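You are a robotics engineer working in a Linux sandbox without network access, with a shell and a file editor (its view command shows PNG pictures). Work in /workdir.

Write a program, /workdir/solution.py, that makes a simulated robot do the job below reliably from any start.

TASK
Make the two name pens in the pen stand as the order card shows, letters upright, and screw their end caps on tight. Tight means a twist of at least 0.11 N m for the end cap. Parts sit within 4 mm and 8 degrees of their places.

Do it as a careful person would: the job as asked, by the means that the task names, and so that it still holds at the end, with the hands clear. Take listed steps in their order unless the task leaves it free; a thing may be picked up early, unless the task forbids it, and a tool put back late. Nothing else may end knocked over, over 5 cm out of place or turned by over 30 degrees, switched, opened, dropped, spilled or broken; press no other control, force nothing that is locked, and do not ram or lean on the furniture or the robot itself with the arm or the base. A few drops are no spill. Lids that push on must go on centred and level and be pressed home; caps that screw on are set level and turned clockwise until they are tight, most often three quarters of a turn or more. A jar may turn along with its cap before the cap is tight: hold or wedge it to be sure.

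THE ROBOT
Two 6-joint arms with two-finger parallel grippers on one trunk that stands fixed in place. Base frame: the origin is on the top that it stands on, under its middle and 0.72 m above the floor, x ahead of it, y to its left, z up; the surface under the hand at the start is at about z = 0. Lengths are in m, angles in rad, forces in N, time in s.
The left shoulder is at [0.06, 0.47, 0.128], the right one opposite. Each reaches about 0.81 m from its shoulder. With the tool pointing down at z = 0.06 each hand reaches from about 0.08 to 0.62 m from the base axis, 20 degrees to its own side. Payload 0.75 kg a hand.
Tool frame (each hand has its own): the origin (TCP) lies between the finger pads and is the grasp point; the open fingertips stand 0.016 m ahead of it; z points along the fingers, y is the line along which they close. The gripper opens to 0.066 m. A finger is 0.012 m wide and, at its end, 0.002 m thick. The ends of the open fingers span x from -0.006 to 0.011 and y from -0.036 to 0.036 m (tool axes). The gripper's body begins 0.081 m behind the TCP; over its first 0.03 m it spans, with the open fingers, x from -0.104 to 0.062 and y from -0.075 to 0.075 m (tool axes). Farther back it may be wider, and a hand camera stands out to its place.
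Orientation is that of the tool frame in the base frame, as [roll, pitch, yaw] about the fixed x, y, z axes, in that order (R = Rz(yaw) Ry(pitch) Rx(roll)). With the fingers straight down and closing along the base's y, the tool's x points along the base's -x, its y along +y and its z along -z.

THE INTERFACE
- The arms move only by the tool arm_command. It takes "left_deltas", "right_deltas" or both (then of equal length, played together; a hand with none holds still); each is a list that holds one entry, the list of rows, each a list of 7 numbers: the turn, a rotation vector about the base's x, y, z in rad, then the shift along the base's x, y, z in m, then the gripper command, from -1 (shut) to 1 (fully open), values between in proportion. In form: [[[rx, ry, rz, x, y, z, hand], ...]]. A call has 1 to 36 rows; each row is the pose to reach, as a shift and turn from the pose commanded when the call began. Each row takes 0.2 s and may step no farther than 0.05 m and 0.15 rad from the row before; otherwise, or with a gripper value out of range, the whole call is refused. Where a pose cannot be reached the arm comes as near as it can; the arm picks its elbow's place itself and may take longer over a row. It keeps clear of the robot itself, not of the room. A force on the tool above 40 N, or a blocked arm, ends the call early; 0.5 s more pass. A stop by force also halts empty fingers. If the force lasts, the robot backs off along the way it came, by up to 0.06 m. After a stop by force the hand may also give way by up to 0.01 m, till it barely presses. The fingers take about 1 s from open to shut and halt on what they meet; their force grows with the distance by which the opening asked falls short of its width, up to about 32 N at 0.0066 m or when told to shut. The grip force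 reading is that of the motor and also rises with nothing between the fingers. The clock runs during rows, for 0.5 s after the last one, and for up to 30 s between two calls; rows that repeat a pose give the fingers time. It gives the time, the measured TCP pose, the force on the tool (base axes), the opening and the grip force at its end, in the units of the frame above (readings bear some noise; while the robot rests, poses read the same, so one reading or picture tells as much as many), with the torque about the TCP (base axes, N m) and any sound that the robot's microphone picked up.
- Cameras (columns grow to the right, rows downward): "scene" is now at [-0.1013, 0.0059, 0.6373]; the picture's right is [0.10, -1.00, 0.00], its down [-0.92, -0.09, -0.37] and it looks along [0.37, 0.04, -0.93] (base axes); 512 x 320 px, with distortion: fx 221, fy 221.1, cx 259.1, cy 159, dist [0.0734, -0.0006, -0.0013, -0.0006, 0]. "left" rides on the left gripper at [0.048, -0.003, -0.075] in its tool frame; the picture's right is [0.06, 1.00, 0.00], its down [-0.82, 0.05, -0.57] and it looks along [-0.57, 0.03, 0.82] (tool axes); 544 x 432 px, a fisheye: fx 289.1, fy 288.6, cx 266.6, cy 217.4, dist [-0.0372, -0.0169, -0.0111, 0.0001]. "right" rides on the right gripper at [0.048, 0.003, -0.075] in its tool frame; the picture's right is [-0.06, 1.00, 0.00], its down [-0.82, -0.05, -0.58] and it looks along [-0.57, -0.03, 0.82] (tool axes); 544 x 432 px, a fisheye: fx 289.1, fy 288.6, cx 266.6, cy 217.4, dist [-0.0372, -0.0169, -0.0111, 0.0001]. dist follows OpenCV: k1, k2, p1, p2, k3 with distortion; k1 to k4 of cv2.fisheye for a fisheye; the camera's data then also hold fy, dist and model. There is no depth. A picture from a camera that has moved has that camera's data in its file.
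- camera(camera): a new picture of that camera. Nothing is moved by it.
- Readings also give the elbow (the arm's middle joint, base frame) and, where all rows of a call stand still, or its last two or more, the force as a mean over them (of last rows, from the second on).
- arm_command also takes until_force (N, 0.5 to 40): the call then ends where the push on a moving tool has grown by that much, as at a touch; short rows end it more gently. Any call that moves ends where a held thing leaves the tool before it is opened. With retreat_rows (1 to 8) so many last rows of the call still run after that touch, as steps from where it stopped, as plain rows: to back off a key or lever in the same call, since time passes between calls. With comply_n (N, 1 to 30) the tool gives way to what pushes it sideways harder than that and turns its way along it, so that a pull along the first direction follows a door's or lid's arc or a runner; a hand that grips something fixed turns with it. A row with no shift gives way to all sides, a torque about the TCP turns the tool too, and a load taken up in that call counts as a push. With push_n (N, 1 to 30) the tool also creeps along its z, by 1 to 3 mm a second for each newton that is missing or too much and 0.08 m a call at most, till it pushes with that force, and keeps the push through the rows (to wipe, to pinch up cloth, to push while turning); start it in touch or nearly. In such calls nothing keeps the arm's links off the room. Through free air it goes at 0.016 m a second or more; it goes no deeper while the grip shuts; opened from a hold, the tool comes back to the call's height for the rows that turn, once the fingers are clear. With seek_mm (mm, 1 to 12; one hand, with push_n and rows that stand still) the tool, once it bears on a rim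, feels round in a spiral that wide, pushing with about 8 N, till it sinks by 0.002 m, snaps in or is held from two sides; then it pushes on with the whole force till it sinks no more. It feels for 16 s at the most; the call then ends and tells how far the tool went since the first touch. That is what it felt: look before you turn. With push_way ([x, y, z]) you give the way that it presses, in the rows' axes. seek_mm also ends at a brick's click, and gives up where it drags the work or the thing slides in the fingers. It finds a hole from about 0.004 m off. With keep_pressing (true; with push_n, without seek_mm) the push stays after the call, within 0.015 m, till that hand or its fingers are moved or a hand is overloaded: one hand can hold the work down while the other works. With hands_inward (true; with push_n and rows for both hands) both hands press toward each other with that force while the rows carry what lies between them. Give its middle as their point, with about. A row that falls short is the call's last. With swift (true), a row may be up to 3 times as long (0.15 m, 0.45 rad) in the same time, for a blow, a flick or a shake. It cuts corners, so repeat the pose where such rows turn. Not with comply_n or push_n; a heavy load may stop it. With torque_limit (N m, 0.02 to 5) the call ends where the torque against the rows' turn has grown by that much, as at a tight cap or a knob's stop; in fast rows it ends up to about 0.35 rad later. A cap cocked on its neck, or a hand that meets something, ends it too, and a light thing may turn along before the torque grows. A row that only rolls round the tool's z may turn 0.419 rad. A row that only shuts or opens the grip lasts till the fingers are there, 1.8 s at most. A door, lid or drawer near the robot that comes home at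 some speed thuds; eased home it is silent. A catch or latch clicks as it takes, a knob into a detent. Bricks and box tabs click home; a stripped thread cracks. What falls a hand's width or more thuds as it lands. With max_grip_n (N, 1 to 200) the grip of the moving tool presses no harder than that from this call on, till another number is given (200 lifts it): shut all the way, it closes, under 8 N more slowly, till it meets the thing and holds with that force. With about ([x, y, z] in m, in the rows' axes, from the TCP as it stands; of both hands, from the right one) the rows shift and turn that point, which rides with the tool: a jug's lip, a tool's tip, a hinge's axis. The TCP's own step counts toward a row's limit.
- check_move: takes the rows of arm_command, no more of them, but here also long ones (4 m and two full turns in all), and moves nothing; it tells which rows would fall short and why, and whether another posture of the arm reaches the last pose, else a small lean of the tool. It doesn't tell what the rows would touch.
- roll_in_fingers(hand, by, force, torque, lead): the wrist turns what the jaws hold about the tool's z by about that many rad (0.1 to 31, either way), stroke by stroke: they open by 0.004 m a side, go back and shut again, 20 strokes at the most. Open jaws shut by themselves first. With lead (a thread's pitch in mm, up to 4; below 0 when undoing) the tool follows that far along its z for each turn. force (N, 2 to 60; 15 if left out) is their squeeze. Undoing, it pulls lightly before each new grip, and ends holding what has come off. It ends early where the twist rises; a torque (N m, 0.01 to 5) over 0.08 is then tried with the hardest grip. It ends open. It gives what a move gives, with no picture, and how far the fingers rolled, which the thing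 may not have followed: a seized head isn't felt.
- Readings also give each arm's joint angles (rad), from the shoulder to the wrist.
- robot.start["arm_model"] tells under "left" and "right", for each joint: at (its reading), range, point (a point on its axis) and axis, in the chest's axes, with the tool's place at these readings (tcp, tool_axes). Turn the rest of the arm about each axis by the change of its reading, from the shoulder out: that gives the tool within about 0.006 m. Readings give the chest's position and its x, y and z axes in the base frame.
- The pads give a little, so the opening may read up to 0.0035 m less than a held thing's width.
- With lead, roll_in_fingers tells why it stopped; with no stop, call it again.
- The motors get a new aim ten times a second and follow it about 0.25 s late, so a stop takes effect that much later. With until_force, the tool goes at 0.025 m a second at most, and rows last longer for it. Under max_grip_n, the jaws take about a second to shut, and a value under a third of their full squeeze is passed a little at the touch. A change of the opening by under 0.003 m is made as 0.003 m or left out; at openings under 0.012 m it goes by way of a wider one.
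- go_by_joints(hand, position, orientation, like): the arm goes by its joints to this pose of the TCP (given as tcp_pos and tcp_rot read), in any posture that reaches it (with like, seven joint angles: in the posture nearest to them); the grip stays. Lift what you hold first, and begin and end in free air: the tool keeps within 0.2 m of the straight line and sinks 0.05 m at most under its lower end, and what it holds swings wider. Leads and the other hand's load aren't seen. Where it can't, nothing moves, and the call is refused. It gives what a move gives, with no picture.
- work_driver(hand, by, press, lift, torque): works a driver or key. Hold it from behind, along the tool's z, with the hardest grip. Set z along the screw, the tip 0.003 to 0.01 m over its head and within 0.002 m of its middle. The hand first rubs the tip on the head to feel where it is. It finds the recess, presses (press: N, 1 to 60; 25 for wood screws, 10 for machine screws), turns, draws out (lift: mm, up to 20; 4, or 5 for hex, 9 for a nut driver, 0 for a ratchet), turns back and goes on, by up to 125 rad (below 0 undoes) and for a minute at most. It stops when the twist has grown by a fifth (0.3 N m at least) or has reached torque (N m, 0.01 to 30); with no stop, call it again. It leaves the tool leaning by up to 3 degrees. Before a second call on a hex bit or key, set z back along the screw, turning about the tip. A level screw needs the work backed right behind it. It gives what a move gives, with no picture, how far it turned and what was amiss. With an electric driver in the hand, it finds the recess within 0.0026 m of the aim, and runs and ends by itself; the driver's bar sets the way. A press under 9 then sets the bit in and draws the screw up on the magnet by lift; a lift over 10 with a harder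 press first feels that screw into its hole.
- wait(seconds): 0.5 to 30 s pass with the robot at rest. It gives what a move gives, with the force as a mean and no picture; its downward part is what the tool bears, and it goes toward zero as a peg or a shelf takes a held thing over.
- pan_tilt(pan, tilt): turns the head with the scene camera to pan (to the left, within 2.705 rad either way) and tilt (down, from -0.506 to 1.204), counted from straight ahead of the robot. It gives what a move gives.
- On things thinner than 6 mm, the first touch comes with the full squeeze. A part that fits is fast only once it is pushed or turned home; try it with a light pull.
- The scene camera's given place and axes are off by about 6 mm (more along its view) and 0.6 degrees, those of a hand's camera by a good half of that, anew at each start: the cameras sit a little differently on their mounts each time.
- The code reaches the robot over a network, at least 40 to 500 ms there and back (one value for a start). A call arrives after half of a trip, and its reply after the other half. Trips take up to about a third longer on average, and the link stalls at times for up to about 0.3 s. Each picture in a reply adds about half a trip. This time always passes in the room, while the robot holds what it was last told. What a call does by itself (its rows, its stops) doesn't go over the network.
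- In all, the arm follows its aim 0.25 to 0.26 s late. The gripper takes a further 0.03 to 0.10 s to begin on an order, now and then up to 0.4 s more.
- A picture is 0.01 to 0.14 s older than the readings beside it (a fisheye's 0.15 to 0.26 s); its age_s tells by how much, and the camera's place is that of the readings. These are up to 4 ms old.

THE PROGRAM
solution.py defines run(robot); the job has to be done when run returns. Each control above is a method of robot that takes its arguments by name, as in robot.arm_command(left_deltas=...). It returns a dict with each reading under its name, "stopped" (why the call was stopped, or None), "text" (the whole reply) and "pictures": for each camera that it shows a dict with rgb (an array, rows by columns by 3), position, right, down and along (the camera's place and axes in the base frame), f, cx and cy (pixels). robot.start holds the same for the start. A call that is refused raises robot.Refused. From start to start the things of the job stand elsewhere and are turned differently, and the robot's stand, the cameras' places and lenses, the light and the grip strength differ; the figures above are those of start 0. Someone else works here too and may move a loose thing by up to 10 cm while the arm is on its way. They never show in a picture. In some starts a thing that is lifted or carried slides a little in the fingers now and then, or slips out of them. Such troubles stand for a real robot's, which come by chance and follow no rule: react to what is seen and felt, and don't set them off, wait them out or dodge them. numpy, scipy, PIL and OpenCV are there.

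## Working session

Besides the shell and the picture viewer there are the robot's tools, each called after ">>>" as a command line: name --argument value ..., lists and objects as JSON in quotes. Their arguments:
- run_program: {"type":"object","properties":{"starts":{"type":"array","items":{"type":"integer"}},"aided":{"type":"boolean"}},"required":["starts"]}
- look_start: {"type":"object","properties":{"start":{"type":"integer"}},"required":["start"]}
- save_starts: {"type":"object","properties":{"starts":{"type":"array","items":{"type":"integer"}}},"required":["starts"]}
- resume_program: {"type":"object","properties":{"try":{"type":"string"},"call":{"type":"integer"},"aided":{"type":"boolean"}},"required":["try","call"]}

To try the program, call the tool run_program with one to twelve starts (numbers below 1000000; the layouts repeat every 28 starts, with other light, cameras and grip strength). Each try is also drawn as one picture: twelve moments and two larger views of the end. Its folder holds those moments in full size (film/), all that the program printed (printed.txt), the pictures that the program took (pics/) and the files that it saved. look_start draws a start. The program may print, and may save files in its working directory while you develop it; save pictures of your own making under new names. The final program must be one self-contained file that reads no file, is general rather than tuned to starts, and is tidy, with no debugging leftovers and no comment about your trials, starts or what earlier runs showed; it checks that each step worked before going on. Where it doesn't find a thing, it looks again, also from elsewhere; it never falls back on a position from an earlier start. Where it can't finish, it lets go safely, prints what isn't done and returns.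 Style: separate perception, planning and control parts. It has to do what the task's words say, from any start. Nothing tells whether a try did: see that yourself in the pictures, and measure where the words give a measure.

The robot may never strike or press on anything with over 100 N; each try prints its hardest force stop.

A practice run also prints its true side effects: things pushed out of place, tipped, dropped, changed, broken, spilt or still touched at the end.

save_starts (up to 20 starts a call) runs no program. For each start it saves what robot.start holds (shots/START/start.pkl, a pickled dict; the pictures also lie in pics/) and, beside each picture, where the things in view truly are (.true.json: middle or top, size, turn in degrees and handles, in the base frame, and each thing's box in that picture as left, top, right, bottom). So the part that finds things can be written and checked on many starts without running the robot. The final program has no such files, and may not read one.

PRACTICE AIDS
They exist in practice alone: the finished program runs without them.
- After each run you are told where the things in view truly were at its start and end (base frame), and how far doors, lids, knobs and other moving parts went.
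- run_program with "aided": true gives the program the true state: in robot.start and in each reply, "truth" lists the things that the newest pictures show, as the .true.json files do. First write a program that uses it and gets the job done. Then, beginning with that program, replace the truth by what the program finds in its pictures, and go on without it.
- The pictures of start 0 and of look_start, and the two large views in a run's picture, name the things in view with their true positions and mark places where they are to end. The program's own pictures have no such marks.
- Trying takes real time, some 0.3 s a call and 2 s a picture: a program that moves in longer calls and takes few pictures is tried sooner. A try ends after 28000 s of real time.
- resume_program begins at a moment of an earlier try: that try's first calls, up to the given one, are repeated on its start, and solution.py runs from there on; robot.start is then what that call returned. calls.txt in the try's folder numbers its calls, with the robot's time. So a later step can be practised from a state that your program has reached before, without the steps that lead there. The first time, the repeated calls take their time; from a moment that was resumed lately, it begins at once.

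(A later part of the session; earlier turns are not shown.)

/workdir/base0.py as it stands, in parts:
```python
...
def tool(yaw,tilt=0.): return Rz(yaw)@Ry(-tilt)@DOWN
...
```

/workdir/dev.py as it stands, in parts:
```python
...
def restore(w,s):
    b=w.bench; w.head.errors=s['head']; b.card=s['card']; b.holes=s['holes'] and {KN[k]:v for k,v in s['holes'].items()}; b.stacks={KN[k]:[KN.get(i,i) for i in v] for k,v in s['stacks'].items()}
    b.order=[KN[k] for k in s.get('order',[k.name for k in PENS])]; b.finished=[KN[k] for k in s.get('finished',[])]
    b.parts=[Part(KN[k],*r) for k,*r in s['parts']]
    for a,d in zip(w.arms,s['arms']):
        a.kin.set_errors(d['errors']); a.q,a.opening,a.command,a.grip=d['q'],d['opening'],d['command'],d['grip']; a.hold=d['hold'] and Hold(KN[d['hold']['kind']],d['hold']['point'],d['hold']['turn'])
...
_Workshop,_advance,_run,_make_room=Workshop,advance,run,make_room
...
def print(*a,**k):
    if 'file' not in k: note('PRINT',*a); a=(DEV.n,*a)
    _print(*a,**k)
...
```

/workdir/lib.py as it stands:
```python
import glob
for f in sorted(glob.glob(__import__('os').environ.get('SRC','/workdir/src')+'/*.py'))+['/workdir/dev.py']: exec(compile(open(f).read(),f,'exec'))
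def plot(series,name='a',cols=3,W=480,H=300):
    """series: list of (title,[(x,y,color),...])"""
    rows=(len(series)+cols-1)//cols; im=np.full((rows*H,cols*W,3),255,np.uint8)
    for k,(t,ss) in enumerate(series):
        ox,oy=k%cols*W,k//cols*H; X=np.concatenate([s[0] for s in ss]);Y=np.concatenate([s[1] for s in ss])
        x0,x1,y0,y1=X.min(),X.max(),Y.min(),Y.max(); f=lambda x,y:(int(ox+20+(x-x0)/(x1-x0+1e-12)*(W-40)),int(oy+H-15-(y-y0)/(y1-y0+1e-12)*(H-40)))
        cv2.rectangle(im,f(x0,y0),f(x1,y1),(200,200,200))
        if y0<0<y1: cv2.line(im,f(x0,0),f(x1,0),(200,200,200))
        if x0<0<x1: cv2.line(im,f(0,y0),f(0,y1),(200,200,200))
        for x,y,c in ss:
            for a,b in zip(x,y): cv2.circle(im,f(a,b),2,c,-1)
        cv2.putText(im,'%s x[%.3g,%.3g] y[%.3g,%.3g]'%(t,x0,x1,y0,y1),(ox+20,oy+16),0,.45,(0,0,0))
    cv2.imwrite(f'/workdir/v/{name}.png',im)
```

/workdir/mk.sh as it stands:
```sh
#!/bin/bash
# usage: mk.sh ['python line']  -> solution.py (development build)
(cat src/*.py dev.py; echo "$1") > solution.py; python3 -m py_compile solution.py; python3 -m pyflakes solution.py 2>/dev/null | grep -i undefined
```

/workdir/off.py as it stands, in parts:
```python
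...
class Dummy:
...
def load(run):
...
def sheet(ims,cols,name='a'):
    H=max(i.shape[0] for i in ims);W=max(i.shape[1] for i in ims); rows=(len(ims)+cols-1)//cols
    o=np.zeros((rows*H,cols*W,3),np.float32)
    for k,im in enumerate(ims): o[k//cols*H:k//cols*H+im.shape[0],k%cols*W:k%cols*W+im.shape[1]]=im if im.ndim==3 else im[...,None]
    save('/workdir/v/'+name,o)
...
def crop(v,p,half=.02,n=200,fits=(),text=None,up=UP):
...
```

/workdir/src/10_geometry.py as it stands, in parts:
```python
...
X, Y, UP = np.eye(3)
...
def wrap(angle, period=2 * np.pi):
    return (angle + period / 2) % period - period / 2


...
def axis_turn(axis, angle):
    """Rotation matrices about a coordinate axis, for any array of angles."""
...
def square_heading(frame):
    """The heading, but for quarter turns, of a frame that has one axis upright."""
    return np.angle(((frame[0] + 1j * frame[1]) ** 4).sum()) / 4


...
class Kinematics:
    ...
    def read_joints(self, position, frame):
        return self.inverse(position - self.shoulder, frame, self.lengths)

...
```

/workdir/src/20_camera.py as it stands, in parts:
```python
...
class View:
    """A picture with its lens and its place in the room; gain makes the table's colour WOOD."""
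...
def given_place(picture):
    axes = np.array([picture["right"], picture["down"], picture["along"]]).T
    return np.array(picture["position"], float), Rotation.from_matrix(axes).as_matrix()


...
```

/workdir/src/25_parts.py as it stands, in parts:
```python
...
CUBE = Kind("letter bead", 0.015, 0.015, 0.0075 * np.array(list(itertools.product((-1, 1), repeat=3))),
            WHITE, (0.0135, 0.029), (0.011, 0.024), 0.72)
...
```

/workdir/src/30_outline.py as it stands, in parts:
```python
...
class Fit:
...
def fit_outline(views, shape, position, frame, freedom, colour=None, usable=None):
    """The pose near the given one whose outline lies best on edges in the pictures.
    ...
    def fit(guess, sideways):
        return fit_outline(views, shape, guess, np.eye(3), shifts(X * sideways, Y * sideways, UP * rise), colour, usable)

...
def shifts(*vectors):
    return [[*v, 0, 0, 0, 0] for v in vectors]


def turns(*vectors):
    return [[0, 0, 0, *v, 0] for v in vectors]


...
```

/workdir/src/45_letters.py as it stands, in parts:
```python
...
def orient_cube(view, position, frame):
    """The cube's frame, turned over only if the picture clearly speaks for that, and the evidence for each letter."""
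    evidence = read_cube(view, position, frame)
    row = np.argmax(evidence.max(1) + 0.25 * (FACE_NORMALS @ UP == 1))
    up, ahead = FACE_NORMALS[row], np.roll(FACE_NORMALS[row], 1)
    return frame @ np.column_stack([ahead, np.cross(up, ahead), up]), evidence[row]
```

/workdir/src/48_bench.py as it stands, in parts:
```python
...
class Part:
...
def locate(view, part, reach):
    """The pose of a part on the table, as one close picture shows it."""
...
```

```bash
cd /workdir && cat src/55_moves.py; cat off.py
```

```text
# ---- Choosing the arm and the grip for a part

YAWS = np.radians(np.arange(0, 360, 15))
TILTS = np.round(np.arange(-0.7, 0.71, 0.1), 1)
HOVER = 0.04                 # how far above a part the hand stops to look
SIDE_STEP = 0.025            # how far to each side of the rod it goes to look at that
PEN_GRIP = 0.014             # from the middle of the barrel up to where it is held
SEATED = 0.047               # height of the middle of the barrel in the stand
STEADY_POINT = np.array([0.004, 0, 0.009])    # where the barrel lies in the hand that steadies it
STROKE = 1.8                 # the wrist screws a cap from minus to plus this angle


def open_width(kind):
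    return kind.width + 0.02


@dataclass
class Hold:
    """A part's pose in the tool's frame."""
    kind: Kind
    point: np.ndarray
    turn: np.ndarray
    origin: Part = None    # the part as it lay before

    def balls(self):
        return Part(self.kind, self.point, self.turn).balls()

    def tool_pose(self, position, frame):
        """The pose of the tool that gives the part this one."""
        tool = frame @ self.turn.T
        return position - tool @ self.point, tool

    def foot(self):
        """The middle of the part's lower end."""
        return self.point - self.turn[:, 2] * self.kind.height / 2

    def tilt(self):
        """Of the tool, when the part is upright."""
        return np.arctan2(-self.turn[0, 2], -self.turn[2, 2])


def hold_for(part, tool):
    """How a part on the table comes to lie in the fingers, whose tips just clear the table."""
    down, turn = -tool[2], tool.T @ part.frame
    x, clear = (0.002, 0.0025) if part.kind is CAP else (0.004, 0.0015 if part.kind is CUBE else 0.0005)
    z = 0.016 - (part.position[2] - clear - max((np.array([-0.001, 0.009]) - x) * down[0])) / down[2]
    return Hold(part.kind, np.array([x, 0, max(z, 0.008)]) - turn[:, 2] * PEN_GRIP * (part.kind in PENS), turn)


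CAP_HOLD = hold_for(Part(CAP, resting_height(CAP) * UP), tool_frame(0.0))


def grips(part, skew=0.0):
    """Sets of tool frames; those of a set hold the part alike, but for a turn about its own axis."""
    axis = part.frame[:, 2]
    if abs(axis[2]) < 0.8:
        return [tool_frame(heading(way * axis)[None] + skew, tilt) for way in (1, -1) for tilt in TILTS]
    yaws = heading(part.frame[:, 0]) + (YAWS[::6] if part.kind is CUBE else YAWS)
    return [tool_frame(yaws + skew, tilt) for tilt in TILTS]


def way_up(arm, places):
    """The way by which the hand leaves these places on the table: upward, and near its base also outward."""
    outward = (places - arm.kin.shoulder) * [1, 1, 0]
    return UP + unit(outward) * np.interp(np.linalg.norm(outward, axis=-1, keepdims=True), (0.14, 0.17), (0.5, 0))


def effort(arm, space, hand, positions, frames, shifts, on_table=False):
    """How cramped each tool pose is, with these shifts from it; infinite where it cannot be taken."""
    q = arm.kin.joints(positions[:, None] + shifts, frames[:, None])
    room, costs = arm.kin.room(q).min(1), np.full(len(q), np.inf)
    within = room > 0
    if within.any():
        gaps = space.clearance(arm.kin, q[within], hand, on_table).min(1)
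        roll, pitch = q[within, 0, 3:5].T
        cost = 0.01 / gaps.clip(1e-6, 0.04) + 0.05 / (room[within] + 0.02) + 0.1 * np.abs(roll) + 0.1 / np.sin(pitch)
        costs[within] = np.where(gaps > 0.0015, cost, np.inf)
    return costs


def least(costs, choices):
    best = np.argmin(costs)
    return costs[best], choices[best]


@dataclass
class Plan:
    """A grip on a part; unless it is direct, the part has to be set down and taken anew."""
    cost: float
    arm: object
    tool: np.ndarray
    direct: bool = False


def cheapest(plans):
    return min(plans, key=lambda plan: plan.cost, default=Plan(np.inf, None, None))


class Planner:
    """Rates the ways to bring a part to its pen, with the other arm parked."""

    def __init__(self, arms, bench, pen, part=None):
        self.arms, self.bench, self.pen, self.part = arms, bench, pen, part
        self.hole, self.stops = bench.holes[pen] * [1, 1, 0], None

    def space(self, arm, without, other_balls=None):
        kin = arm.partner.kin
        parked = whole_arm_balls(kin, park_posture(kin), hand_balls(0.066))
        return self.bench.space([parked if other_balls is None else other_balls], [self.part, *without])

    def ahead(self, kind):
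        """A planner for the time when a part of this kind is due."""
        standing = self.bench.order[:self.bench.order.index(self.pen) + (kind is not self.pen)]
        return Planner(self.arms, self.bench.foreseen(standing, self.bench.parts), self.pen, self.part)

    def on_table(self, arm, hold, positions, frames):
        """The effort of taking a part from, or setting it in, each of these poses."""
        return effort(arm, self.space(arm, []), hand_balls(open_width(hold.kind)), *hold.tool_pose(positions, frames),
                      np.array([[0], [0.02], [HOVER + 0.01]]) * way_up(arm, positions)[..., None, :], on_table=True)

    def at_pen(self, arm, hold):
        """Frames that the part can have at the stand, and the effort of each."""
        kind, tilt, frames = hold.kind, hold.tilt(), axis_turn(2, YAWS)
        hand, space = hand_balls(open_width(kind)), self.space(arm, [self.pen])
        if kind is CAP:
            return [self.for_screwing(arm, hold)[0] if abs(tilt) < 0.05 else np.inf], [None]
        if kind in PENS:
            best_tilt, leeway, height = 1.1, 0.25, SEATED + 0.003
            shifts = np.outer([0, 0.03, 0.07], UP)
        else:
            best_tilt, leeway, height = 0.38, 0.44, ROD_TOP
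            frames = frames[::6] @ self.bench.stand_frame() if kind is CUBE else frames
            sides = SIDE_STEP * (frames @ hold.turn[1])[:, None]
            shifts = np.outer([-0.025, 0.035, 0.035], UP) + np.array([0, 1, -1])[:, None] * sides
        if abs(tilt - best_tilt) > leeway:
            return [np.inf], [None]
        costs = effort(arm, space, hand, *hold.tool_pose(self.hole + height * UP, frames), shifts)
        return costs + abs(tilt - best_tilt), frames

    def for_checking(self, arm, bead):
        """A few poses near the present one over the rod, from both sides of which the camera sees a threaded bead."""
        position, tool = arm.pose()
        yaw, tilts, backs = heading(tool[:, 1]) - np.pi / 2, np.repeat(TILTS[TILTS >= 0], 3), np.tile([0, 0.02, 0.04], 8)
        positions, tools = position - np.outer(backs, level(yaw)), tool_frame(yaw, tilts)
        sides = np.outer([SIDE_STEP, -SIDE_STEP], tool[:, 1])
        costs = effort(arm, self.space(arm, []), arm.hand(), positions, tools, sides)
        costs += 5 * backs + np.linalg.norm(tools[:, :, 2] - tool[:, 2], axis=1)
        for side in sides:
            q = np.nan_to_num(arm.kin.joints(positions + side, tools))
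            costs += 10 * ~in_sight(arm, q, bead + np.outer([0.01, -0.025], UP)).all(1)
        note("check", np.sort(costs)[:8:2], tilts[np.argsort(costs)[:8:2]], backs[np.argsort(costs)[:8:2]] * 100)
        best = [number for number in np.argsort(costs)[:8:2] if np.isfinite(costs[number])]
        return [*zip(positions[best], tools[best]), (position, tool)]

    def for_screwing(self, arm, hold):
        """The least effort, the posture in which the cap sits on its rod, and the frame of the steadying hand."""
        hand, helper = hand_balls(open_width(CAP)), arm.partner
        seated = arm.kin.joints(self.hole + (ROD_TOP + 0.002 + hold.point[2]) * UP, tool_frame(0.0))
        if not np.isfinite(seated).all():
            return np.inf, None, None
        sweep = np.column_stack([np.tile(seated[:5], (9, 1)), np.linspace(-STROKE, STROKE, 9)])
        cost = effort(arm, self.space(arm, [self.pen]), hand, *arm.kin.pose(sweep), np.outer([0, 0.012], UP)).max()
        swept = np.vstack([whole_arm_balls(arm.kin, q, hand) for q in sweep])
        tools = np.vstack([tool_frame(np.radians(np.arange(0, 360, 5)), tilt) for tilt in (1.1, 1.2, 1.3)])
        places = self.hole + (SEATED + PEN_GRIP) * UP - tools @ STEADY_POINT
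        back = -np.array([0, 0.02, 0.045])[:, None] * unit(tools[:, None, :, 2] * [1, 1, 0])
        help_cost, tool = least(effort(helper, self.space(helper, [self.pen], swept), hand, places, tools, back), tools)
        return cost + help_cost, sweep[0], tool

    def for_standing(self, arm, hold, rng):
        """The tool's frame over the hole, and a posture in which the other hand looks on; None if there are none."""
        hole = self.bench.holes[self.pen]
        for cost, frame in sorted(zip(*self.at_pen(arm, hold)), key=lambda option: option[0]):
            if np.isfinite(cost):
                tool = frame @ hold.turn.T
                postures = arm.kin.joints(hole - tool @ hold.foot() + np.outer([-0.025, 0.01, 0.045], UP), tool)
                space = self.bench.space([arm.whole_balls(q) for q in postures])
                q = witness_posture(arm.partner, space, hole, heading(tool[:, 2]), rng)
                if q is not None:
                    return tool, q
        return None, None

    def picks(self, skew=0.0):
        """The best plan for each way of holding the part that an arm can take."""
        for arm, tools in itertools.product(self.arms, grips(self.part, skew)):
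            hold = hold_for(self.part, tools[0])
            cost, tool = least(self.on_table(arm, hold, self.part.position, tools @ hold.turn), tools)
            if np.isfinite(cost):
                yield Plan(cost + 10 * abs(skew), arm, tool)

    def direct(self):
        """A grip from which the part can go straight to its pen."""
        plans = list(self.picks())
        for plan in plans:
            plan.cost += min(self.at_pen(plan.arm, hold_for(self.part, plan.tool))[0])
            plan.direct = True
        return cheapest(plans)

    def stopovers(self, kind, rng):
        """Free poses on the table, each with the effort of going on from there to the pen."""
        places = grid(resting_height(kind) * UP, X, Y, np.arange(0.1, 0.45, 0.02), np.arange(-0.3, 0.31, 0.02)).reshape(-1, 3)
        places = rng.permutation(places[self.bench.space(without=[self.part]).gaps(places[:, None], 0.0, -1.0) > 0.035])[:150]
        frames = axis_turn(2, rng.uniform(-np.pi, np.pi, len(places)))
        model = Part(kind, resting_height(kind) * UP, pen_frame(0.0) if kind in PENS else np.eye(3))
        costs = np.full(len(places), np.inf)
        for arm, tools in itertools.product(self.arms, grips(model)):
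            hold = hold_for(model, tools[0])
            onward = min(self.at_pen(arm, hold)[0])
            if np.isfinite(onward):
                costs = np.minimum(costs, onward + self.on_table(arm, hold, places, frames @ model.frame))
        stops = [Part(kind, place, frame @ model.frame) for place, frame in zip(places, frames)]
        space = self.bench.space(without=[self.part])
        return [(cost, stop) for cost, stop in zip(costs, stops)
                if np.isfinite(cost) and space.gaps(stop.balls()[:, :3], stop.balls()[:, 3], -1.0) > 0.015]

    def resting_place(self, arm, hold, rng):
        """The least effort of setting a held part down and going on from there, and the pose to set it in."""
        if self.stops is None:
            self.stops = sorted(self.ahead(hold.kind).stopovers(hold.kind, rng), key=lambda entry: entry[0])[:25]
        if not self.stops:
            return np.inf, None
        costs, stops = zip(*self.stops)
        if hold.kind in PENS:
            tilt = lean = wrap(hold.tilt() - np.pi / 2, np.pi)
            yaws = [[heading(stop.frame[:, 2]) + np.pi * (hold.turn[0, 2] > 0)] for stop in stops]
        else:
            lean, tilt = hold.tilt(), np.clip(hold.tilt(), -0.7, 0.7)
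            yaws = [heading(stop.frame[:, 0]) + YAWS[::6 if hold.kind is CUBE else 2] for stop in stops]
        frames = tool_frame(np.ravel(yaws), tilt) @ hold.turn
        places = np.repeat([stop.position for stop in stops], len(yaws[0]), 0)
        costs = np.repeat(costs, len(yaws[0])) + self.on_table(arm, hold, places, frames)
        cost, number = least(costs + 5 * abs(lean - tilt) + 0.5 * abs(tilt - 0.1), range(len(costs)))
        return cost, Part(hold.kind, places[number], frames[number]) if np.isfinite(cost) else None

    def by_stopover(self, rng):
        """A grip from which the part can be set down within easy reach; askew, if it is cramped where it lies."""
        plans = list(self.picks())
        if cheapest(plans).cost > 4:
            plans += [plan for skew in (-0.3, -0.15, 0.15, 0.3) for plan in self.picks(skew)]
        for plan in plans:
            plan.cost += self.resting_place(plan.arm, hold_for(self.part, plan.tool), rng)[0]
        return cheapest(plans)

    def plan(self, rng):
        plan = self.direct()
        if plan.cost > 4 + 4 * (self.part.kind is CAP) + 2 * (self.part.kind in PENS):
            return cheapest([plan, self.by_stopover(rng)])
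        return plan

    def plan_ahead(self, rng):
        """A grip to move the part with now, if the pens will be in the way later; else None."""
        later = cheapest(self.ahead(self.part.kind).picks()).cost
        if later > 4 and later > cheapest(self.picks()).cost + 1 or not np.isfinite(later):
            plan = self.by_stopover(rng)
            return plan if np.isfinite(plan.cost) else None
        return None


def choose_order(arms, bench):
    """The order of the pens that leaves the most room for screwing their caps on."""
    def screwing(pens):
        later = bench.foreseen(pens, [part for part in bench.parts if bench.pen_of(part) not in (*pens, None)])
        return min(Planner(arms, later, pens[-1]).for_screwing(arm, CAP_HOLD)[0] for arm in arms)

    return min(map(list, itertools.permutations(PENS)), key=lambda pens: screwing(pens[:1]) + screwing(pens))
from lib import *
from lib import _Workshop
import json
def truth(s):
    seen={}
    for c in ['scene','left','right']:
        for t in json.load(open(f'/workdir/shots/{s%28}/pics/000_{c}.true.json'))['things']: seen[(t['name'],tuple(t['centre']))]=t
    return list(seen.values())
NAMES={'letter bead':CUBE,'pink round bead':PINK,'yellow round bead':YELLOW,'end cap':CAP,'teal pen':TEAL,'purple pen':PURPLE}
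class Dummy:
    def __init__(s,start): s.start=start
def load(run):
    start,calls=pickle.load(open(f'/workdir/runs/{run}/calls.pkl','rb'))
    w=_Workshop(Dummy(start)); views=[]; scenes=[w.first_view]
    for name,k,r in calls:
        if name=='camera':
            c=k['camera']
            if c=='scene': scenes.append(w.head.view_of(r['pictures'][c]))
            else:
                a=w.arms[SIDES.index(c)]; views.append((a,r['pictures'][c]))
        else:
            for a in w.arms: a.take_readings(r)
    return w,scenes,[a.view_of(p) for a,p in views],calls
def sheet(ims,cols,name='a'):
    H=max(i.shape[0] for i in ims);W=max(i.shape[1] for i in ims); rows=(len(ims)+cols-1)//cols
    o=np.zeros((rows*H,cols*W,3),np.float32)
    for k,im in enumerate(ims): o[k//cols*H:k//cols*H+im.shape[0],k%cols*W:k%cols*W+im.shape[1]]=im if im.ndim==3 else im[...,None]
    save('/workdir/v/'+name,o)
def calibrated(run):
    w,scenes,views,calls=load(run); e,h=pickle.load(open(f'/workdir/runs/{run}/cal.pkl','rb'))
    for a,x in zip(w.arms,e): a.kin.set_errors(x)
    w.head.errors=h
    for v in views+scenes: v.update()
    w.bench.card,w.bench.holes=find_card(scenes[1]),find_stand(scenes[1])
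    return w,scenes,views,calls
_W={}
def looks(run,pattern='*'):
    """yields (name, shop restored, view, record)"""
    d=glob.glob(f'/workdir/runs/{run}*')[0]
    if d not in _W: _W[d]=_Workshop(Dummy(pickle.load(open(d+'/start.pkl','rb'))))
    w=_W[d]
    for f in sorted(glob.glob(f'{d}/looks/{pattern}.pkl')):
        r=pickle.load(open(f,'rb')); restore(w,r['state']); p=dict(r['picture']); p['rgb']=cv2.imdecode(p['rgb'],1)
        a=None if r['camera']=='scene' else w.arms[SIDES.index(r['camera'])]
        yield os.path.basename(f)[:-4],w,View(p,a.gain,a,a.q) if a else w.head.view_of(p),r
def crop(v,p,half=.02,n=200,fits=(),text=None,up=UP):
    d=unit(p-v.position); r=unit(np.cross(d,up)); dn=np.cross(d,r); u=np.linspace(-half,half,n); im=np.ascontiguousarray(v.sample(grid(p,dn,r,u,u)))
    for k,(sh,f) in enumerate(fits):
        P,_=outline(v,f.position+sh@f.frame.T,36)
        for x in P:
            x=v.position+(x-v.position)*((p-v.position)@d)/((x-v.position)@d)-p; cv2.circle(im,(int(round((x@r/half+1)*(n-1)/2)),int(round((x@dn/half+1)*(n-1)/2))),1,[(255,0,0),(0,0,255)][k%2],-1)
    if text: cv2.putText(im,text,(2,12),0,.42,(255,255,0))
    return im
```

```bash
cd /workdir && cp solution.py old/final_063_again.py && cmp solution.py old/final_063.py && ./mk.sh '' && echo built; ls runs | tail -30; df -h . | tail -1
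```

```text
061_start61
061_start62
061_start63
061_start64
061_start65
061_start66
062_start109
062_start67
062_start68
062_start69
062_start70
062_start71
062_start72
062_start73
062_start74
062_start75
062_start86
062_start90
063_start76
063_start77
063_start78
063_start79
063_start80
063_start82
063_start83
063_start84
063_start85
063_start87
063_start88
063_start89
/dev/vda        252G   11G   71G  14% /
```

>>> run_program --starts '[77]'

```text
start 77: the program ran to its end; ended at 1208 s after 879 calls; force stops 0; side effects: none; picture: runs/064_start77/film.png
truly, at the start (base frame, m): teal pen middle [0.313, -0.149, 0.006], turned -177.0 degrees; letter bead middle [0.344, 0.085, 0.008], turned -12.0 degrees; letter bead middle [0.339, 0.135, 0.008], turned -92.0 degrees; letter bead middle [0.378, 0.402, 0.008], turned 113.0 degrees; letter bead middle [0.103, 0.045, 0.008], turned -78.0 degrees; letter bead middle [0.192, 0.398, 0.008], turned -11.0 degrees; letter bead middle [0.328, 0.312, 0.008], turned 7.0 degrees; pink round bead middle [0.262, 0.231, 0.007], turned 175.0 degrees; purple pen middle [0.407, -0.11, 0.006], turned -179.0 degrees; yellow round bead middle [0.116, -0.257, 0.011], turned -86.0 degrees; letter bead middle [0.296, 0.404, 0.008], turned 131.0 degrees; letter bead middle [0.312, 0.543, 0.008], turned -15.0 degrees; letter bead middle [0.402, 0.174, 0.008], turned 93.0 degrees; letter bead middle [0.18, 0.275, 0.008], turned 88.0 degrees; yellow round bead middle [0.185, 0.153, 0.011], turned -32.0 degrees; end cap middle [0.207, -0.08, 0.007], turned -120.0 degrees
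truly, at the end (base frame, m): teal pen middle [0.272, 0.147, 0.099], turned -152.0 degrees; letter bead middle [0.272, 0.147, 0.091], turned 114.0 degrees; letter bead middle [0.274, 0.148, 0.151], turned 178.0 degrees; letter bead middle [0.275, 0.149, 0.166], turned 176.0 degrees; pink round bead middle [0.275, 0.149, 0.181], turned -98.0 degrees; purple pen middle [0.271, 0.054, 0.099], turned -116.0 degrees; yellow round bead middle [0.271, 0.054, 0.095], turned 103.0 degrees; letter bead middle [0.271, 0.054, 0.113], turned -105.0 degrees; letter bead middle [0.272, 0.053, 0.128], turned 75.0 degrees; letter bead middle [0.272, 0.053, 0.143], turned 75.0 degrees; letter bead middle [0.272, 0.053, 0.158], turned -106.0 degrees; yellow round bead middle [0.272, 0.052, 0.177], turned -93.0 degrees; end cap middle [0.276, 0.149, 0.196], turned -163.0 degrees; end cap middle [0.272, 0.052, 0.196], turned -174.0 degrees
543 Trouble with the purple pen: the yellow bead is not where it was
879 calls 879 t 1207.7 real 1358
```

```bash
cd /workdir && sed -n 75,185p src/10_geometry.py; grep -n "def view_of" -A22 src/60_arm.py | head -70; grep -n "def camera_pose" -A8 src/*.py; ls runs/064_start77 | head -20
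```

```text
def settled(frame):
    """The frame after the least turn that sets one of its axes upright."""
    axis = frame[:, np.argmax(np.abs(frame[2]))]
    return Rotation.align_vectors([UP], [axis * np.sign(axis[2])])[0].as_matrix() @ frame


def apply(matrices, vectors):
    return np.einsum("...ij,...j->...i", matrices, vectors)


def transpose(matrices):
    return np.swapaxes(matrices, -1, -2)


class Kinematics:
    """Closed-form model of one arm, with the errors that calibration finds in it.

    Joints: waist, shoulder, elbow, forearm roll, wrist pitch, wrist twist. The
    wrist pitch is kept positive, so that no path crosses the wrist's singularity.
    """

    JOINTS = [0, 1, 3, 4, 5, 6]
    ERROR_SPREAD = np.repeat([0.003, 0.005, 0.015, 0.05, 0.008, 0.003, 0.0015], 3)

    def __init__(self, model, chest):
        at, limits, point, axis = (np.array(model[key])[self.JOINTS] for key in ("at", "range", "point", "axis"))
        upper, fore, hand = point[2] - point[1], point[4] - point[2], np.array(model["tcp"]) - point[4]
        self.signs = np.sign([axis[0, 2], 1, 1, axis[3] @ fore, 1, axis[5] @ hand])
        self.shoulder = point[1] + chest
        self.lengths = np.linalg.norm([upper, fore, hand], axis=1)
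        self.crook = np.arctan2(upper @ level(at[0] * self.signs[0]), upper[2]) - at[1]
        self.low, self.high = limits[:, 0] + 0.1, limits[:, 1] - 0.1
        self.low[[2, 4]] = 0.45, 0.3
        self.set_errors(0 * self.ERROR_SPREAD)

    def set_errors(self, errors):
        """Camera shift and turn, six joint offsets, base turn and shift, three link lengths."""
        self.errors = errors
        self.offsets, self.base_turn, self.true_shoulder = errors[6:12], rotation(errors[12:15]), self.shoulder + errors[15:18]
        self.true_lengths = self.lengths + errors[18:]

    def forward(self, q, lengths):
        """Elbow, wrist, TCP and tool frame, from the shoulder."""
        waist = axis_turn(2, q[..., 0])
        elbow = lengths[0] * (waist @ axis_turn(1, q[..., 1] + self.crook))[..., 2]
        forearm = waist @ axis_turn(1, q[..., 1] + q[..., 2])
        wrist = elbow + lengths[1] * forearm[..., 2]
        frame = forearm @ axis_turn(2, q[..., 3]) @ axis_turn(1, q[..., 4]) @ axis_turn(2, q[..., 5])
        return elbow, wrist, wrist + lengths[2] * frame[..., 2], frame

    def inverse(self, tcp, frame, lengths):
        """Joints for a pose given from the shoulder; NaN where it is out of reach."""
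        upper, fore, hand = lengths
        wrist = tcp - hand * frame[..., 2]
        out, up = np.hypot(wrist[..., 0], wrist[..., 1]), wrist[..., 2]
        with np.errstate(invalid="ignore"):
            bend = np.arccos((out ** 2 + up ** 2 - upper ** 2 - fore ** 2) / (2 * upper * fore))
        lean = np.arctan2(out, up) - np.arctan2(fore * np.sin(bend), upper + fore * np.cos(bend))
        waist = heading(wrist)
        m = transpose(axis_turn(2, waist) @ axis_turn(1, lean + bend)) @ frame
        return np.stack(np.broadcast_arrays(
            waist, lean - self.crook, bend + self.crook, np.arctan2(m[..., 1, 2], m[..., 0, 2]),
            np.arccos(np.clip(m[..., 2, 2], -1, 1)), np.arctan2(m[..., 2, 1], -m[..., 2, 0])), -1)

    def read_pose(self, q):
        """The tool's pose as the robot itself reckons it."""
        _, _, tcp, frame = self.forward(q, self.lengths)
        return self.shoulder + tcp, frame

    def read_joints(self, position, frame):
        return self.inverse(position - self.shoulder, frame, self.lengths)

    def links(self, q):
        """True elbow, wrist, TCP and tool frame."""
        *points, frame = self.forward(q + self.offsets, self.true_lengths)
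        return *(point @ self.base_turn.T + self.true_shoulder for point in points), self.base_turn @ frame

    def pose(self, q):
        return self.links(q)[2:]

    def joints(self, position, frame):
        """Joint readings at which the tool truly has this pose."""
        tcp = (position - self.true_shoulder) @ self.base_turn
        return self.inverse(tcp, self.base_turn.T @ frame, self.true_lengths) - self.offsets

    def room(self, q):
        """Angle left to the nearest joint limit; negative if there is none."""
        return np.nan_to_num(np.minimum(q - self.low, self.high - q), nan=-1.0).min(-1)

    def sag(self, q):
        """How far the soft joints give under the arm's own weight."""
        elbow, wrist, tcp, _ = self.forward(q, self.lengths)
        out, sag = level(q[..., 0]), np.zeros(np.shape(q))
        on_elbow = ((1.3 * (wrist - elbow) + 0.35 * (tcp - wrist)) * out).sum(-1)
        sag[..., 1] = 0.003 + 0.015 * (on_elbow + 2.2 * (elbow * out).sum(-1))
        sag[..., 2] = 0.022 * on_elbow
        slope, roll, pitch = q[..., 1] + q[..., 2], q[..., 3], q[..., 4]
        sag[..., 3] = -0.008 * np.sin(slope) * np.sin(roll) * np.sin(pitch)
        sag[..., 4] = 0.008 * (np.cos(slope) * np.sin(pitch) + np.sin(slope) * np.cos(roll) * np.cos(pitch))
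        return sag

    def jacobian(self, q, point):
        """Motion of a point that rides with the tool, per joint."""
        position, frame = self.pose(q + 1e-5 * np.vstack([np.zeros(6), np.eye(6)]))
        moved = position + frame @ point
        return (moved[1:] - moved[0]).T / 1e-5

    def raised(self, q, height):
        """The posture in which a turn of the shoulder alone has lifted the tool by this much."""
        return q + np.eye(6)[1] * height / self.jacobian(q, np.zeros(3))[2, 1]
39:    def view_of(self, picture):
40-        position, frame = given_place(picture)
41-        return View(picture, self.gain, self, np.concatenate([position, rotation_vector(frame)]))
42-
43-
44-class Arm:
45-    """One arm with its gripper and camera, commanded through its joints."""
46-
47-    FULL_OPENING = 0.066
48-    FRICTION = np.array([0.003, 0.009, 0.008, 0.004, 0.004, 0.004])    # by which a moving joint trails its command
49-
50-    def __init__(self, robot, side, start):
51-        self.robot, self.side = robot, side
52-        self.kin = Kinematics(start["arm_model"][side], np.array(start["chest position"]))
53-        self.take_readings(start)
54-        self.command, self.grip, self.hold = None, 1.0, None
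55-        self.bias = self.drag = np.zeros(6)    # what sag and friction differ by in the present posture
56-        self.gain, self.lens = white_balance(start["pictures"][side]), View(start["pictures"][side])
57-        tcp, tool = self.kin.read_pose(self.q)
58-        self.mount = (self.lens.position - tcp) @ tool, tool.T @ self.lens.frame
59-        self.fingertips = self.partner = self.way_out = None
60-
61-    # ---- state
src/60_arm.py:29:    def camera_pose(self, given):
src/60_arm.py-30-        frame = rotation(given[..., 3:])
src/60_arm.py-31-        return given[..., :3] + frame @ self.errors[:3], frame @ rotation(self.errors[3:])
src/60_arm.py-32-
src/60_arm.py-33-    def look(self):
src/60_arm.py-34-        return self.view_of(self.robot.camera(camera="scene")["pictures"]["scene"])
src/60_arm.py-35-
src/60_arm.py-36-    def turn(self, pan, tilt):
src/60_arm.py-37-        self.robot.pan_tilt(pan=pan, tilt=tilt)
--
src/60_arm.py:78:    def camera_pose(self, q):
src/60_arm.py-79-        (position, frame), (shift, turn) = self.kin.pose(q), self.camera_in_hand()
src/60_arm.py-80-        return position + frame @ shift, frame @ turn
src/60_arm.py-81-
src/60_arm.py-82-    def look(self):
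src/60_arm.py-83-        return View(self.robot.camera(camera=self.side)["pictures"][self.side], self.gain, self, self.q)
src/60_arm.py-84-
src/60_arm.py-85-    def hand(self):
src/60_arm.py-86-        """Balls that cover the hand and what it holds, in the tool's frame."""
calls.txt
film
film.png
log.txt
looks
pics
plays.pkl
printed.txt
solution.py
start.pkl
state_117.pkl
state_151.pkl
state_186.pkl
state_220.pkl
state_250.pkl
state_304.pkl
state_336.pkl
state_371.pkl
state_476.pkl
state_537.pkl
```

```bash
cd /workdir && cat > t_77.py <<'EOF'
from off import *
from PIL import Image
run='/workdir/runs/064_start77'
w=_Workshop(Dummy(pickle.load(open(run+'/start.pkl','rb')))); restore(w,pickle.load(open(run+'/state_537.pkl','rb')))
a=w.arms[0]
def view(n):
    d=json.load(open(f'/workdir/runs/063_start77/pics/{n}_left.json')); d['rgb']=np.array(Image.open(f'/workdir/runs/063_start77/pics/{n}_left.png'))
    p,f=given_place(d); tool=f@a.mount[1].T; q=a.kin.read_joints(p-tool@a.mount[0],tool)
    return View(d,a.gain,a,q)
if __name__=='__main__':
  ims=[]
  for ns in ((756,758,762),(735,737,742),(714,716,720)):
    part=Part(CUBE,np.array([.454,.185,.0075]),axis_turn(2,0.1))
    for n,reach in zip(ns,(.008,.004,.004)):
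        v=view(n); fit=locate(v,part,reach)
        fr=axis_turn(2, wrap(square_heading(fit.frame) - square_heading(part.frame), np.pi / 2)) @ part.frame
        f2,l=orient_cube(v,fit.position,fr)
        o=fit_outline([v],CUBE.shape,part.position,part.frame,shifts(X*reach,Y*reach)+turns(UP*.1))
        print(n,'top %.2f'%fit.score,(fit.position-part.position)*1e3,'%.0f'%np.degrees(square_heading(fit.frame)),l.max().round(1),'| prior',orient_cube(v,part.position,part.frame)[1].max().round(1),'| outline %.2f'%o.score,(o.position-part.position)*1e3,orient_cube(v,o.position,o.frame)[1].max().round(1))
        ims.append(crop(v,part.position,.02,240,[(CUBE.shape,fit),(CUBE.shape,o)],str(n)))
        if l.max()>1.3: part.position,part.frame=fit.position,fr
  sheet(ims,3)
EOF
cat lib.py; python3 t_77.py
```

```text
import glob
for f in sorted(glob.glob(__import__('os').environ.get('SRC','/workdir/src')+'/*.py'))+['/workdir/dev.py']: exec(compile(open(f).read(),f,'exec'))
def plot(series,name='a',cols=3,W=480,H=300):
    """series: list of (title,[(x,y,color),...])"""
    rows=(len(series)+cols-1)//cols; im=np.full((rows*H,cols*W,3),255,np.uint8)
    for k,(t,ss) in enumerate(series):
        ox,oy=k%cols*W,k//cols*H; X=np.concatenate([s[0] for s in ss]);Y=np.concatenate([s[1] for s in ss])
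        x0,x1,y0,y1=X.min(),X.max(),Y.min(),Y.max(); f=lambda x,y:(int(ox+20+(x-x0)/(x1-x0+1e-12)*(W-40)),int(oy+H-15-(y-y0)/(y1-y0+1e-12)*(H-40)))
        cv2.rectangle(im,f(x0,y0),f(x1,y1),(200,200,200))
        if y0<0<y1: cv2.line(im,f(x0,0),f(x1,0),(200,200,200))
        if x0<0<x1: cv2.line(im,f(0,y0),f(0,y1),(200,200,200))
        for x,y,c in ss:
            for a,b in zip(x,y): cv2.circle(im,f(a,b),2,c,-1)
        cv2.putText(im,'%s x[%.3g,%.3g] y[%.3g,%.3g]'%(t,x0,x1,y0,y1),(ox+20,oy+16),0,.45,(0,0,0))
    cv2.imwrite(f'/workdir/v/{name}.png',im)Traceback (most recent call last):
  File "/workdir/t_77.py", line 4, in <module>
    w=_Workshop(Dummy(pickle.load(open(run+'/start.pkl','rb')))); restore(w,pickle.load(open(run+'/state_537.pkl','rb')))
      ^^^^^^^^^
NameError: name '_Workshop' is not defined. Did you mean: 'Workshop'?
```

View /workdir/v/a.png

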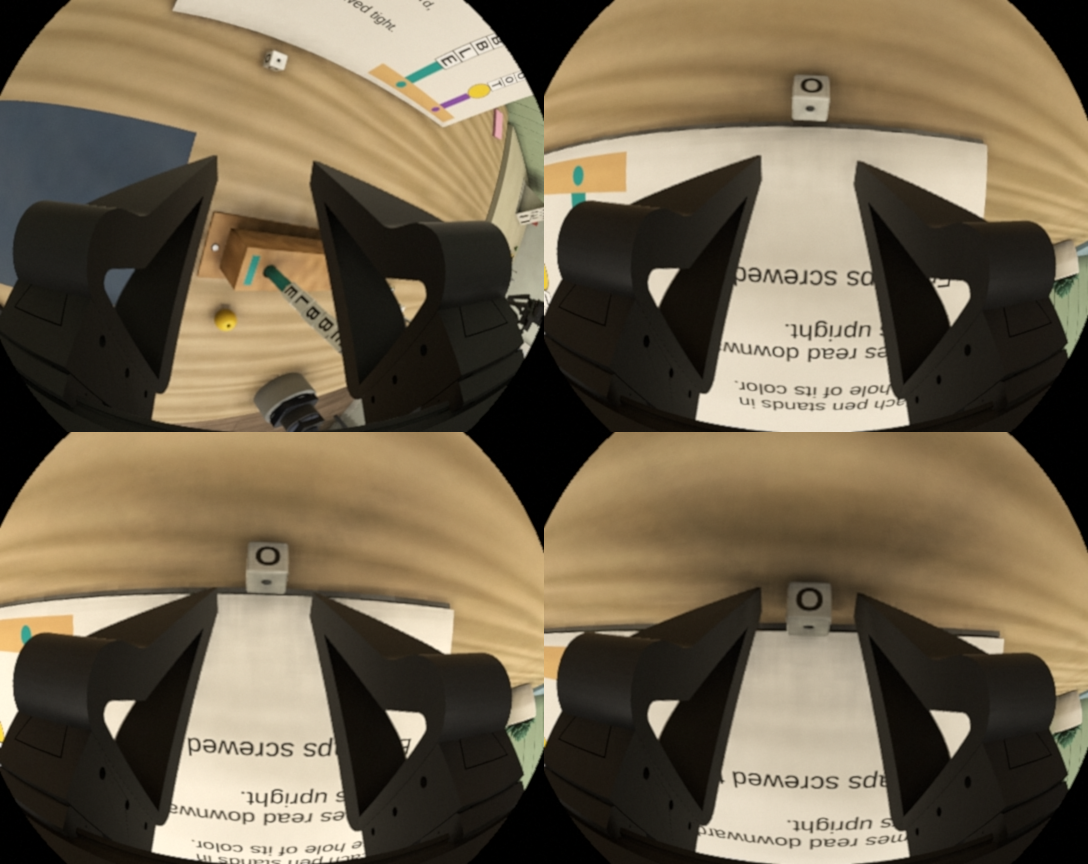

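```bash
cd /workdir && sed -i 's/^from PIL import Image/from PIL import Image\nfrom lib import _Workshop/' t_77.py && python3 t_77.py
```

```text
0 756 top 0.88 [-1.9 -1.7  0. ] 3 4.5 | prior 2.7 | outline 0.67 [ 3.1 -1.2  0. ] 0.1
0 758 top 0.76 [-0.7  0.2  0. ] 3 3.7 | prior 3.7 | outline 0.67 [2.  0.4 0. ] 2.8
0 762 top 0.47 [-1.9 -0.7  0. ] 3 0.1 | prior 0.1 | outline 0.53 [ 4.8 -0.3  0. ] 3.4
0 735 top 0.87 [-1.6 -1.4  0. ] 3 4.6 | prior 3.3 | outline 0.70 [-0.2 -1.2  0. ] 4.5
0 737 top 0.75 [-0.6 -0.3  0. ] 3 3.4 | prior 3.8 | outline 0.68 [ 2. -0.  0.] 2.3
0 742 top 0.50 [-4.  -0.1  0. ] 3 0.1 | prior 3.1 | outline 0.52 [2.1 0.3 0. ] 2.4
0 714 top 0.88 [-1.5 -1.3  0. ] 3 4.3 | prior 3.4 | outline 0.66 [ 3.5 -0.9  0. ] 0.1
0 716 top 0.77 [-0.9 -0.2  0. ] 3 3.7 | prior 3.5 | outline 0.68 [ 1.7 -0.1  0. ] 2.3
0 720 top 0.53 [-4.  -0.3  0. ] 6 0.1 | prior 3.0 | outline 0.51 [2.4 0.3 0. ] 2.3
```

View /workdir/v/a.png

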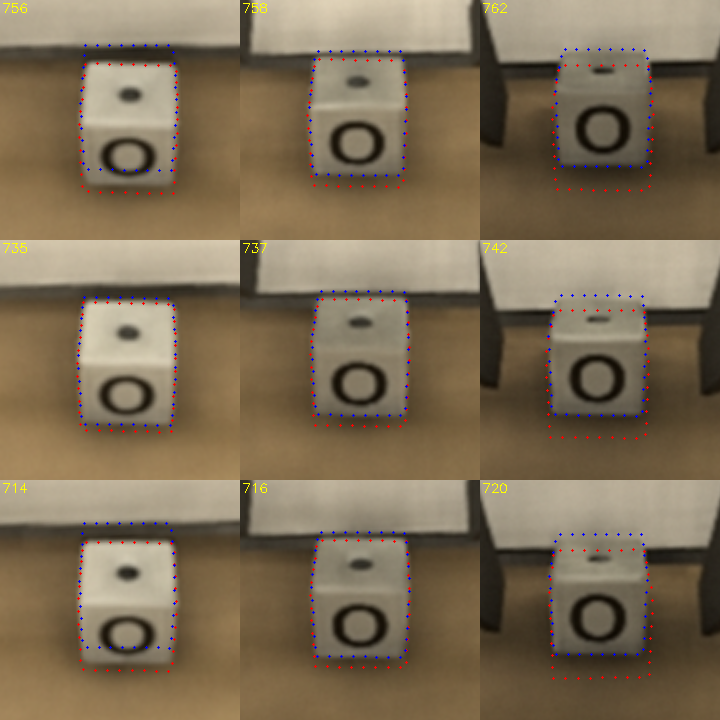

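```bash
cd /workdir && for r in 049 050 056 061 062 063 064; do echo "== $r"; for d in runs/${r}_*; do sed 's/^[0-9]* //' $d/printed.txt | grep -v '^calls' | sed "s/^Trouble with the [a-z]* pen: //; s/^/$(echo $d | sed 's/.*start//') /" ; done | uniq -c; done; ls runs | cut -c1-3 | uniq -c | tail -22 | tr '\n' ' '
```

```text
== 049
      1 28 the bead does not go onto its rod
      6 29 the fingers missed the yellow bead
      1 29 the bead does not fit over its rod as it is held
      1 29 the letter bead is not where it was
      1 29 the bead does not fit over its rod as it is held
      1 29 the letter bead is not where it was
      1 29 no letter bead E is to be found
      3 29 the letter bead is not where it was
      1 29 no hand can bring the letter bead E to its place
      1 29 Not done on the teal pen: letter bead E, letter bead P, pink bead, end cap, tightening the cap
      1 29 Not done on the purple pen: yellow bead, letter bead T, letter bead O, letter bead O, letter bead S, yellow bead, end cap, tightening the cap
      6 31 the letter bead is not where it was
      1 31 Not done on the purple pen: letter bead S, yellow bead, end cap, tightening the cap
      6 32 the fingers missed the yellow bead
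      1 32 Not done on the purple pen: yellow bead, end cap, tightening the cap
      6 35 the fingers missed the yellow bead
      1 35 Not done on the purple pen: yellow bead, letter bead T, letter bead O, letter bead O, letter bead S, yellow bead, end cap, tightening the cap
      4 53 the fingers missed the yellow bead
      1 53 the yellow bead is not where it was
      1 53 the fingers missed the yellow bead
      8 53 the letter bead is not where it was
      1 53 Not done on the teal pen: letter bead B, letter bead E, letter bead P, pink bead, end cap, tightening the cap
      1 53 Not done on the purple pen: yellow bead, letter bead T, letter bead O, letter bead O, letter bead S, yellow bead, end cap, tightening the cap
== 050
      6 33 no hand can bring the pink bead to its place
      1 33 Not done on the teal pen: pink bead, end cap, tightening the cap
      1 34 the bead does not fit over its rod as it is held
      6 34 the letter bead is not where it was
      1 34 Not done on the teal pen: letter bead E, letter bead P, pink bead, end cap, tightening the cap
      1 36 the letter bead is not where it was
      1 38 the letter bead is not where it was
      6 40 the end cap is not where it was
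      1 40 Not done on the purple pen: end cap, tightening the cap
      1 81 the purple pen is not where it was
      1 81 the letter bead is not where it was
== 056
      1 46 the bead does not go onto its rod
      1 52 the letter bead is not where it was
      1 54 the letter bead is not where it was
== 061
      6 58 no hand can bring the end cap to its place
      1 58 Not done on the teal pen: end cap, tightening the cap
      1 60 the letter bead is not where it was
      1 61 the letter bead is not where it was
      1 62 the pink bead is not where it was
      5 62 no pink bead is to be found
      1 62 Not done on the teal pen: pink bead, end cap, tightening the cap
      1 65 the pink bead is not where it was
      1 66 the yellow bead is not where it was
== 062
      1 70 the letter bead is not where it was
      1 72 the letter bead is not where it was
      1 74 the letter bead is not where it was
      1 75 the bead does not go onto its rod
== 063
      6 77 the letter bead is not where it was
      1 77 Not done on the purple pen: letter bead O, letter bead S, yellow bead, end cap, tightening the cap
      1 83 the yellow bead is not where it was
      1 88 the yellow bead is not where it was
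== 064
      1 77 the yellow bead is not where it was
      1 043       1 044       1 045       1 046       1 047       1 048       6 049       9 050       1 051       1 052       1 053       1 054       1 055      12 056       1 057       1 058       1 059       1 060      12 061      12 062      12 063       1 064 
```

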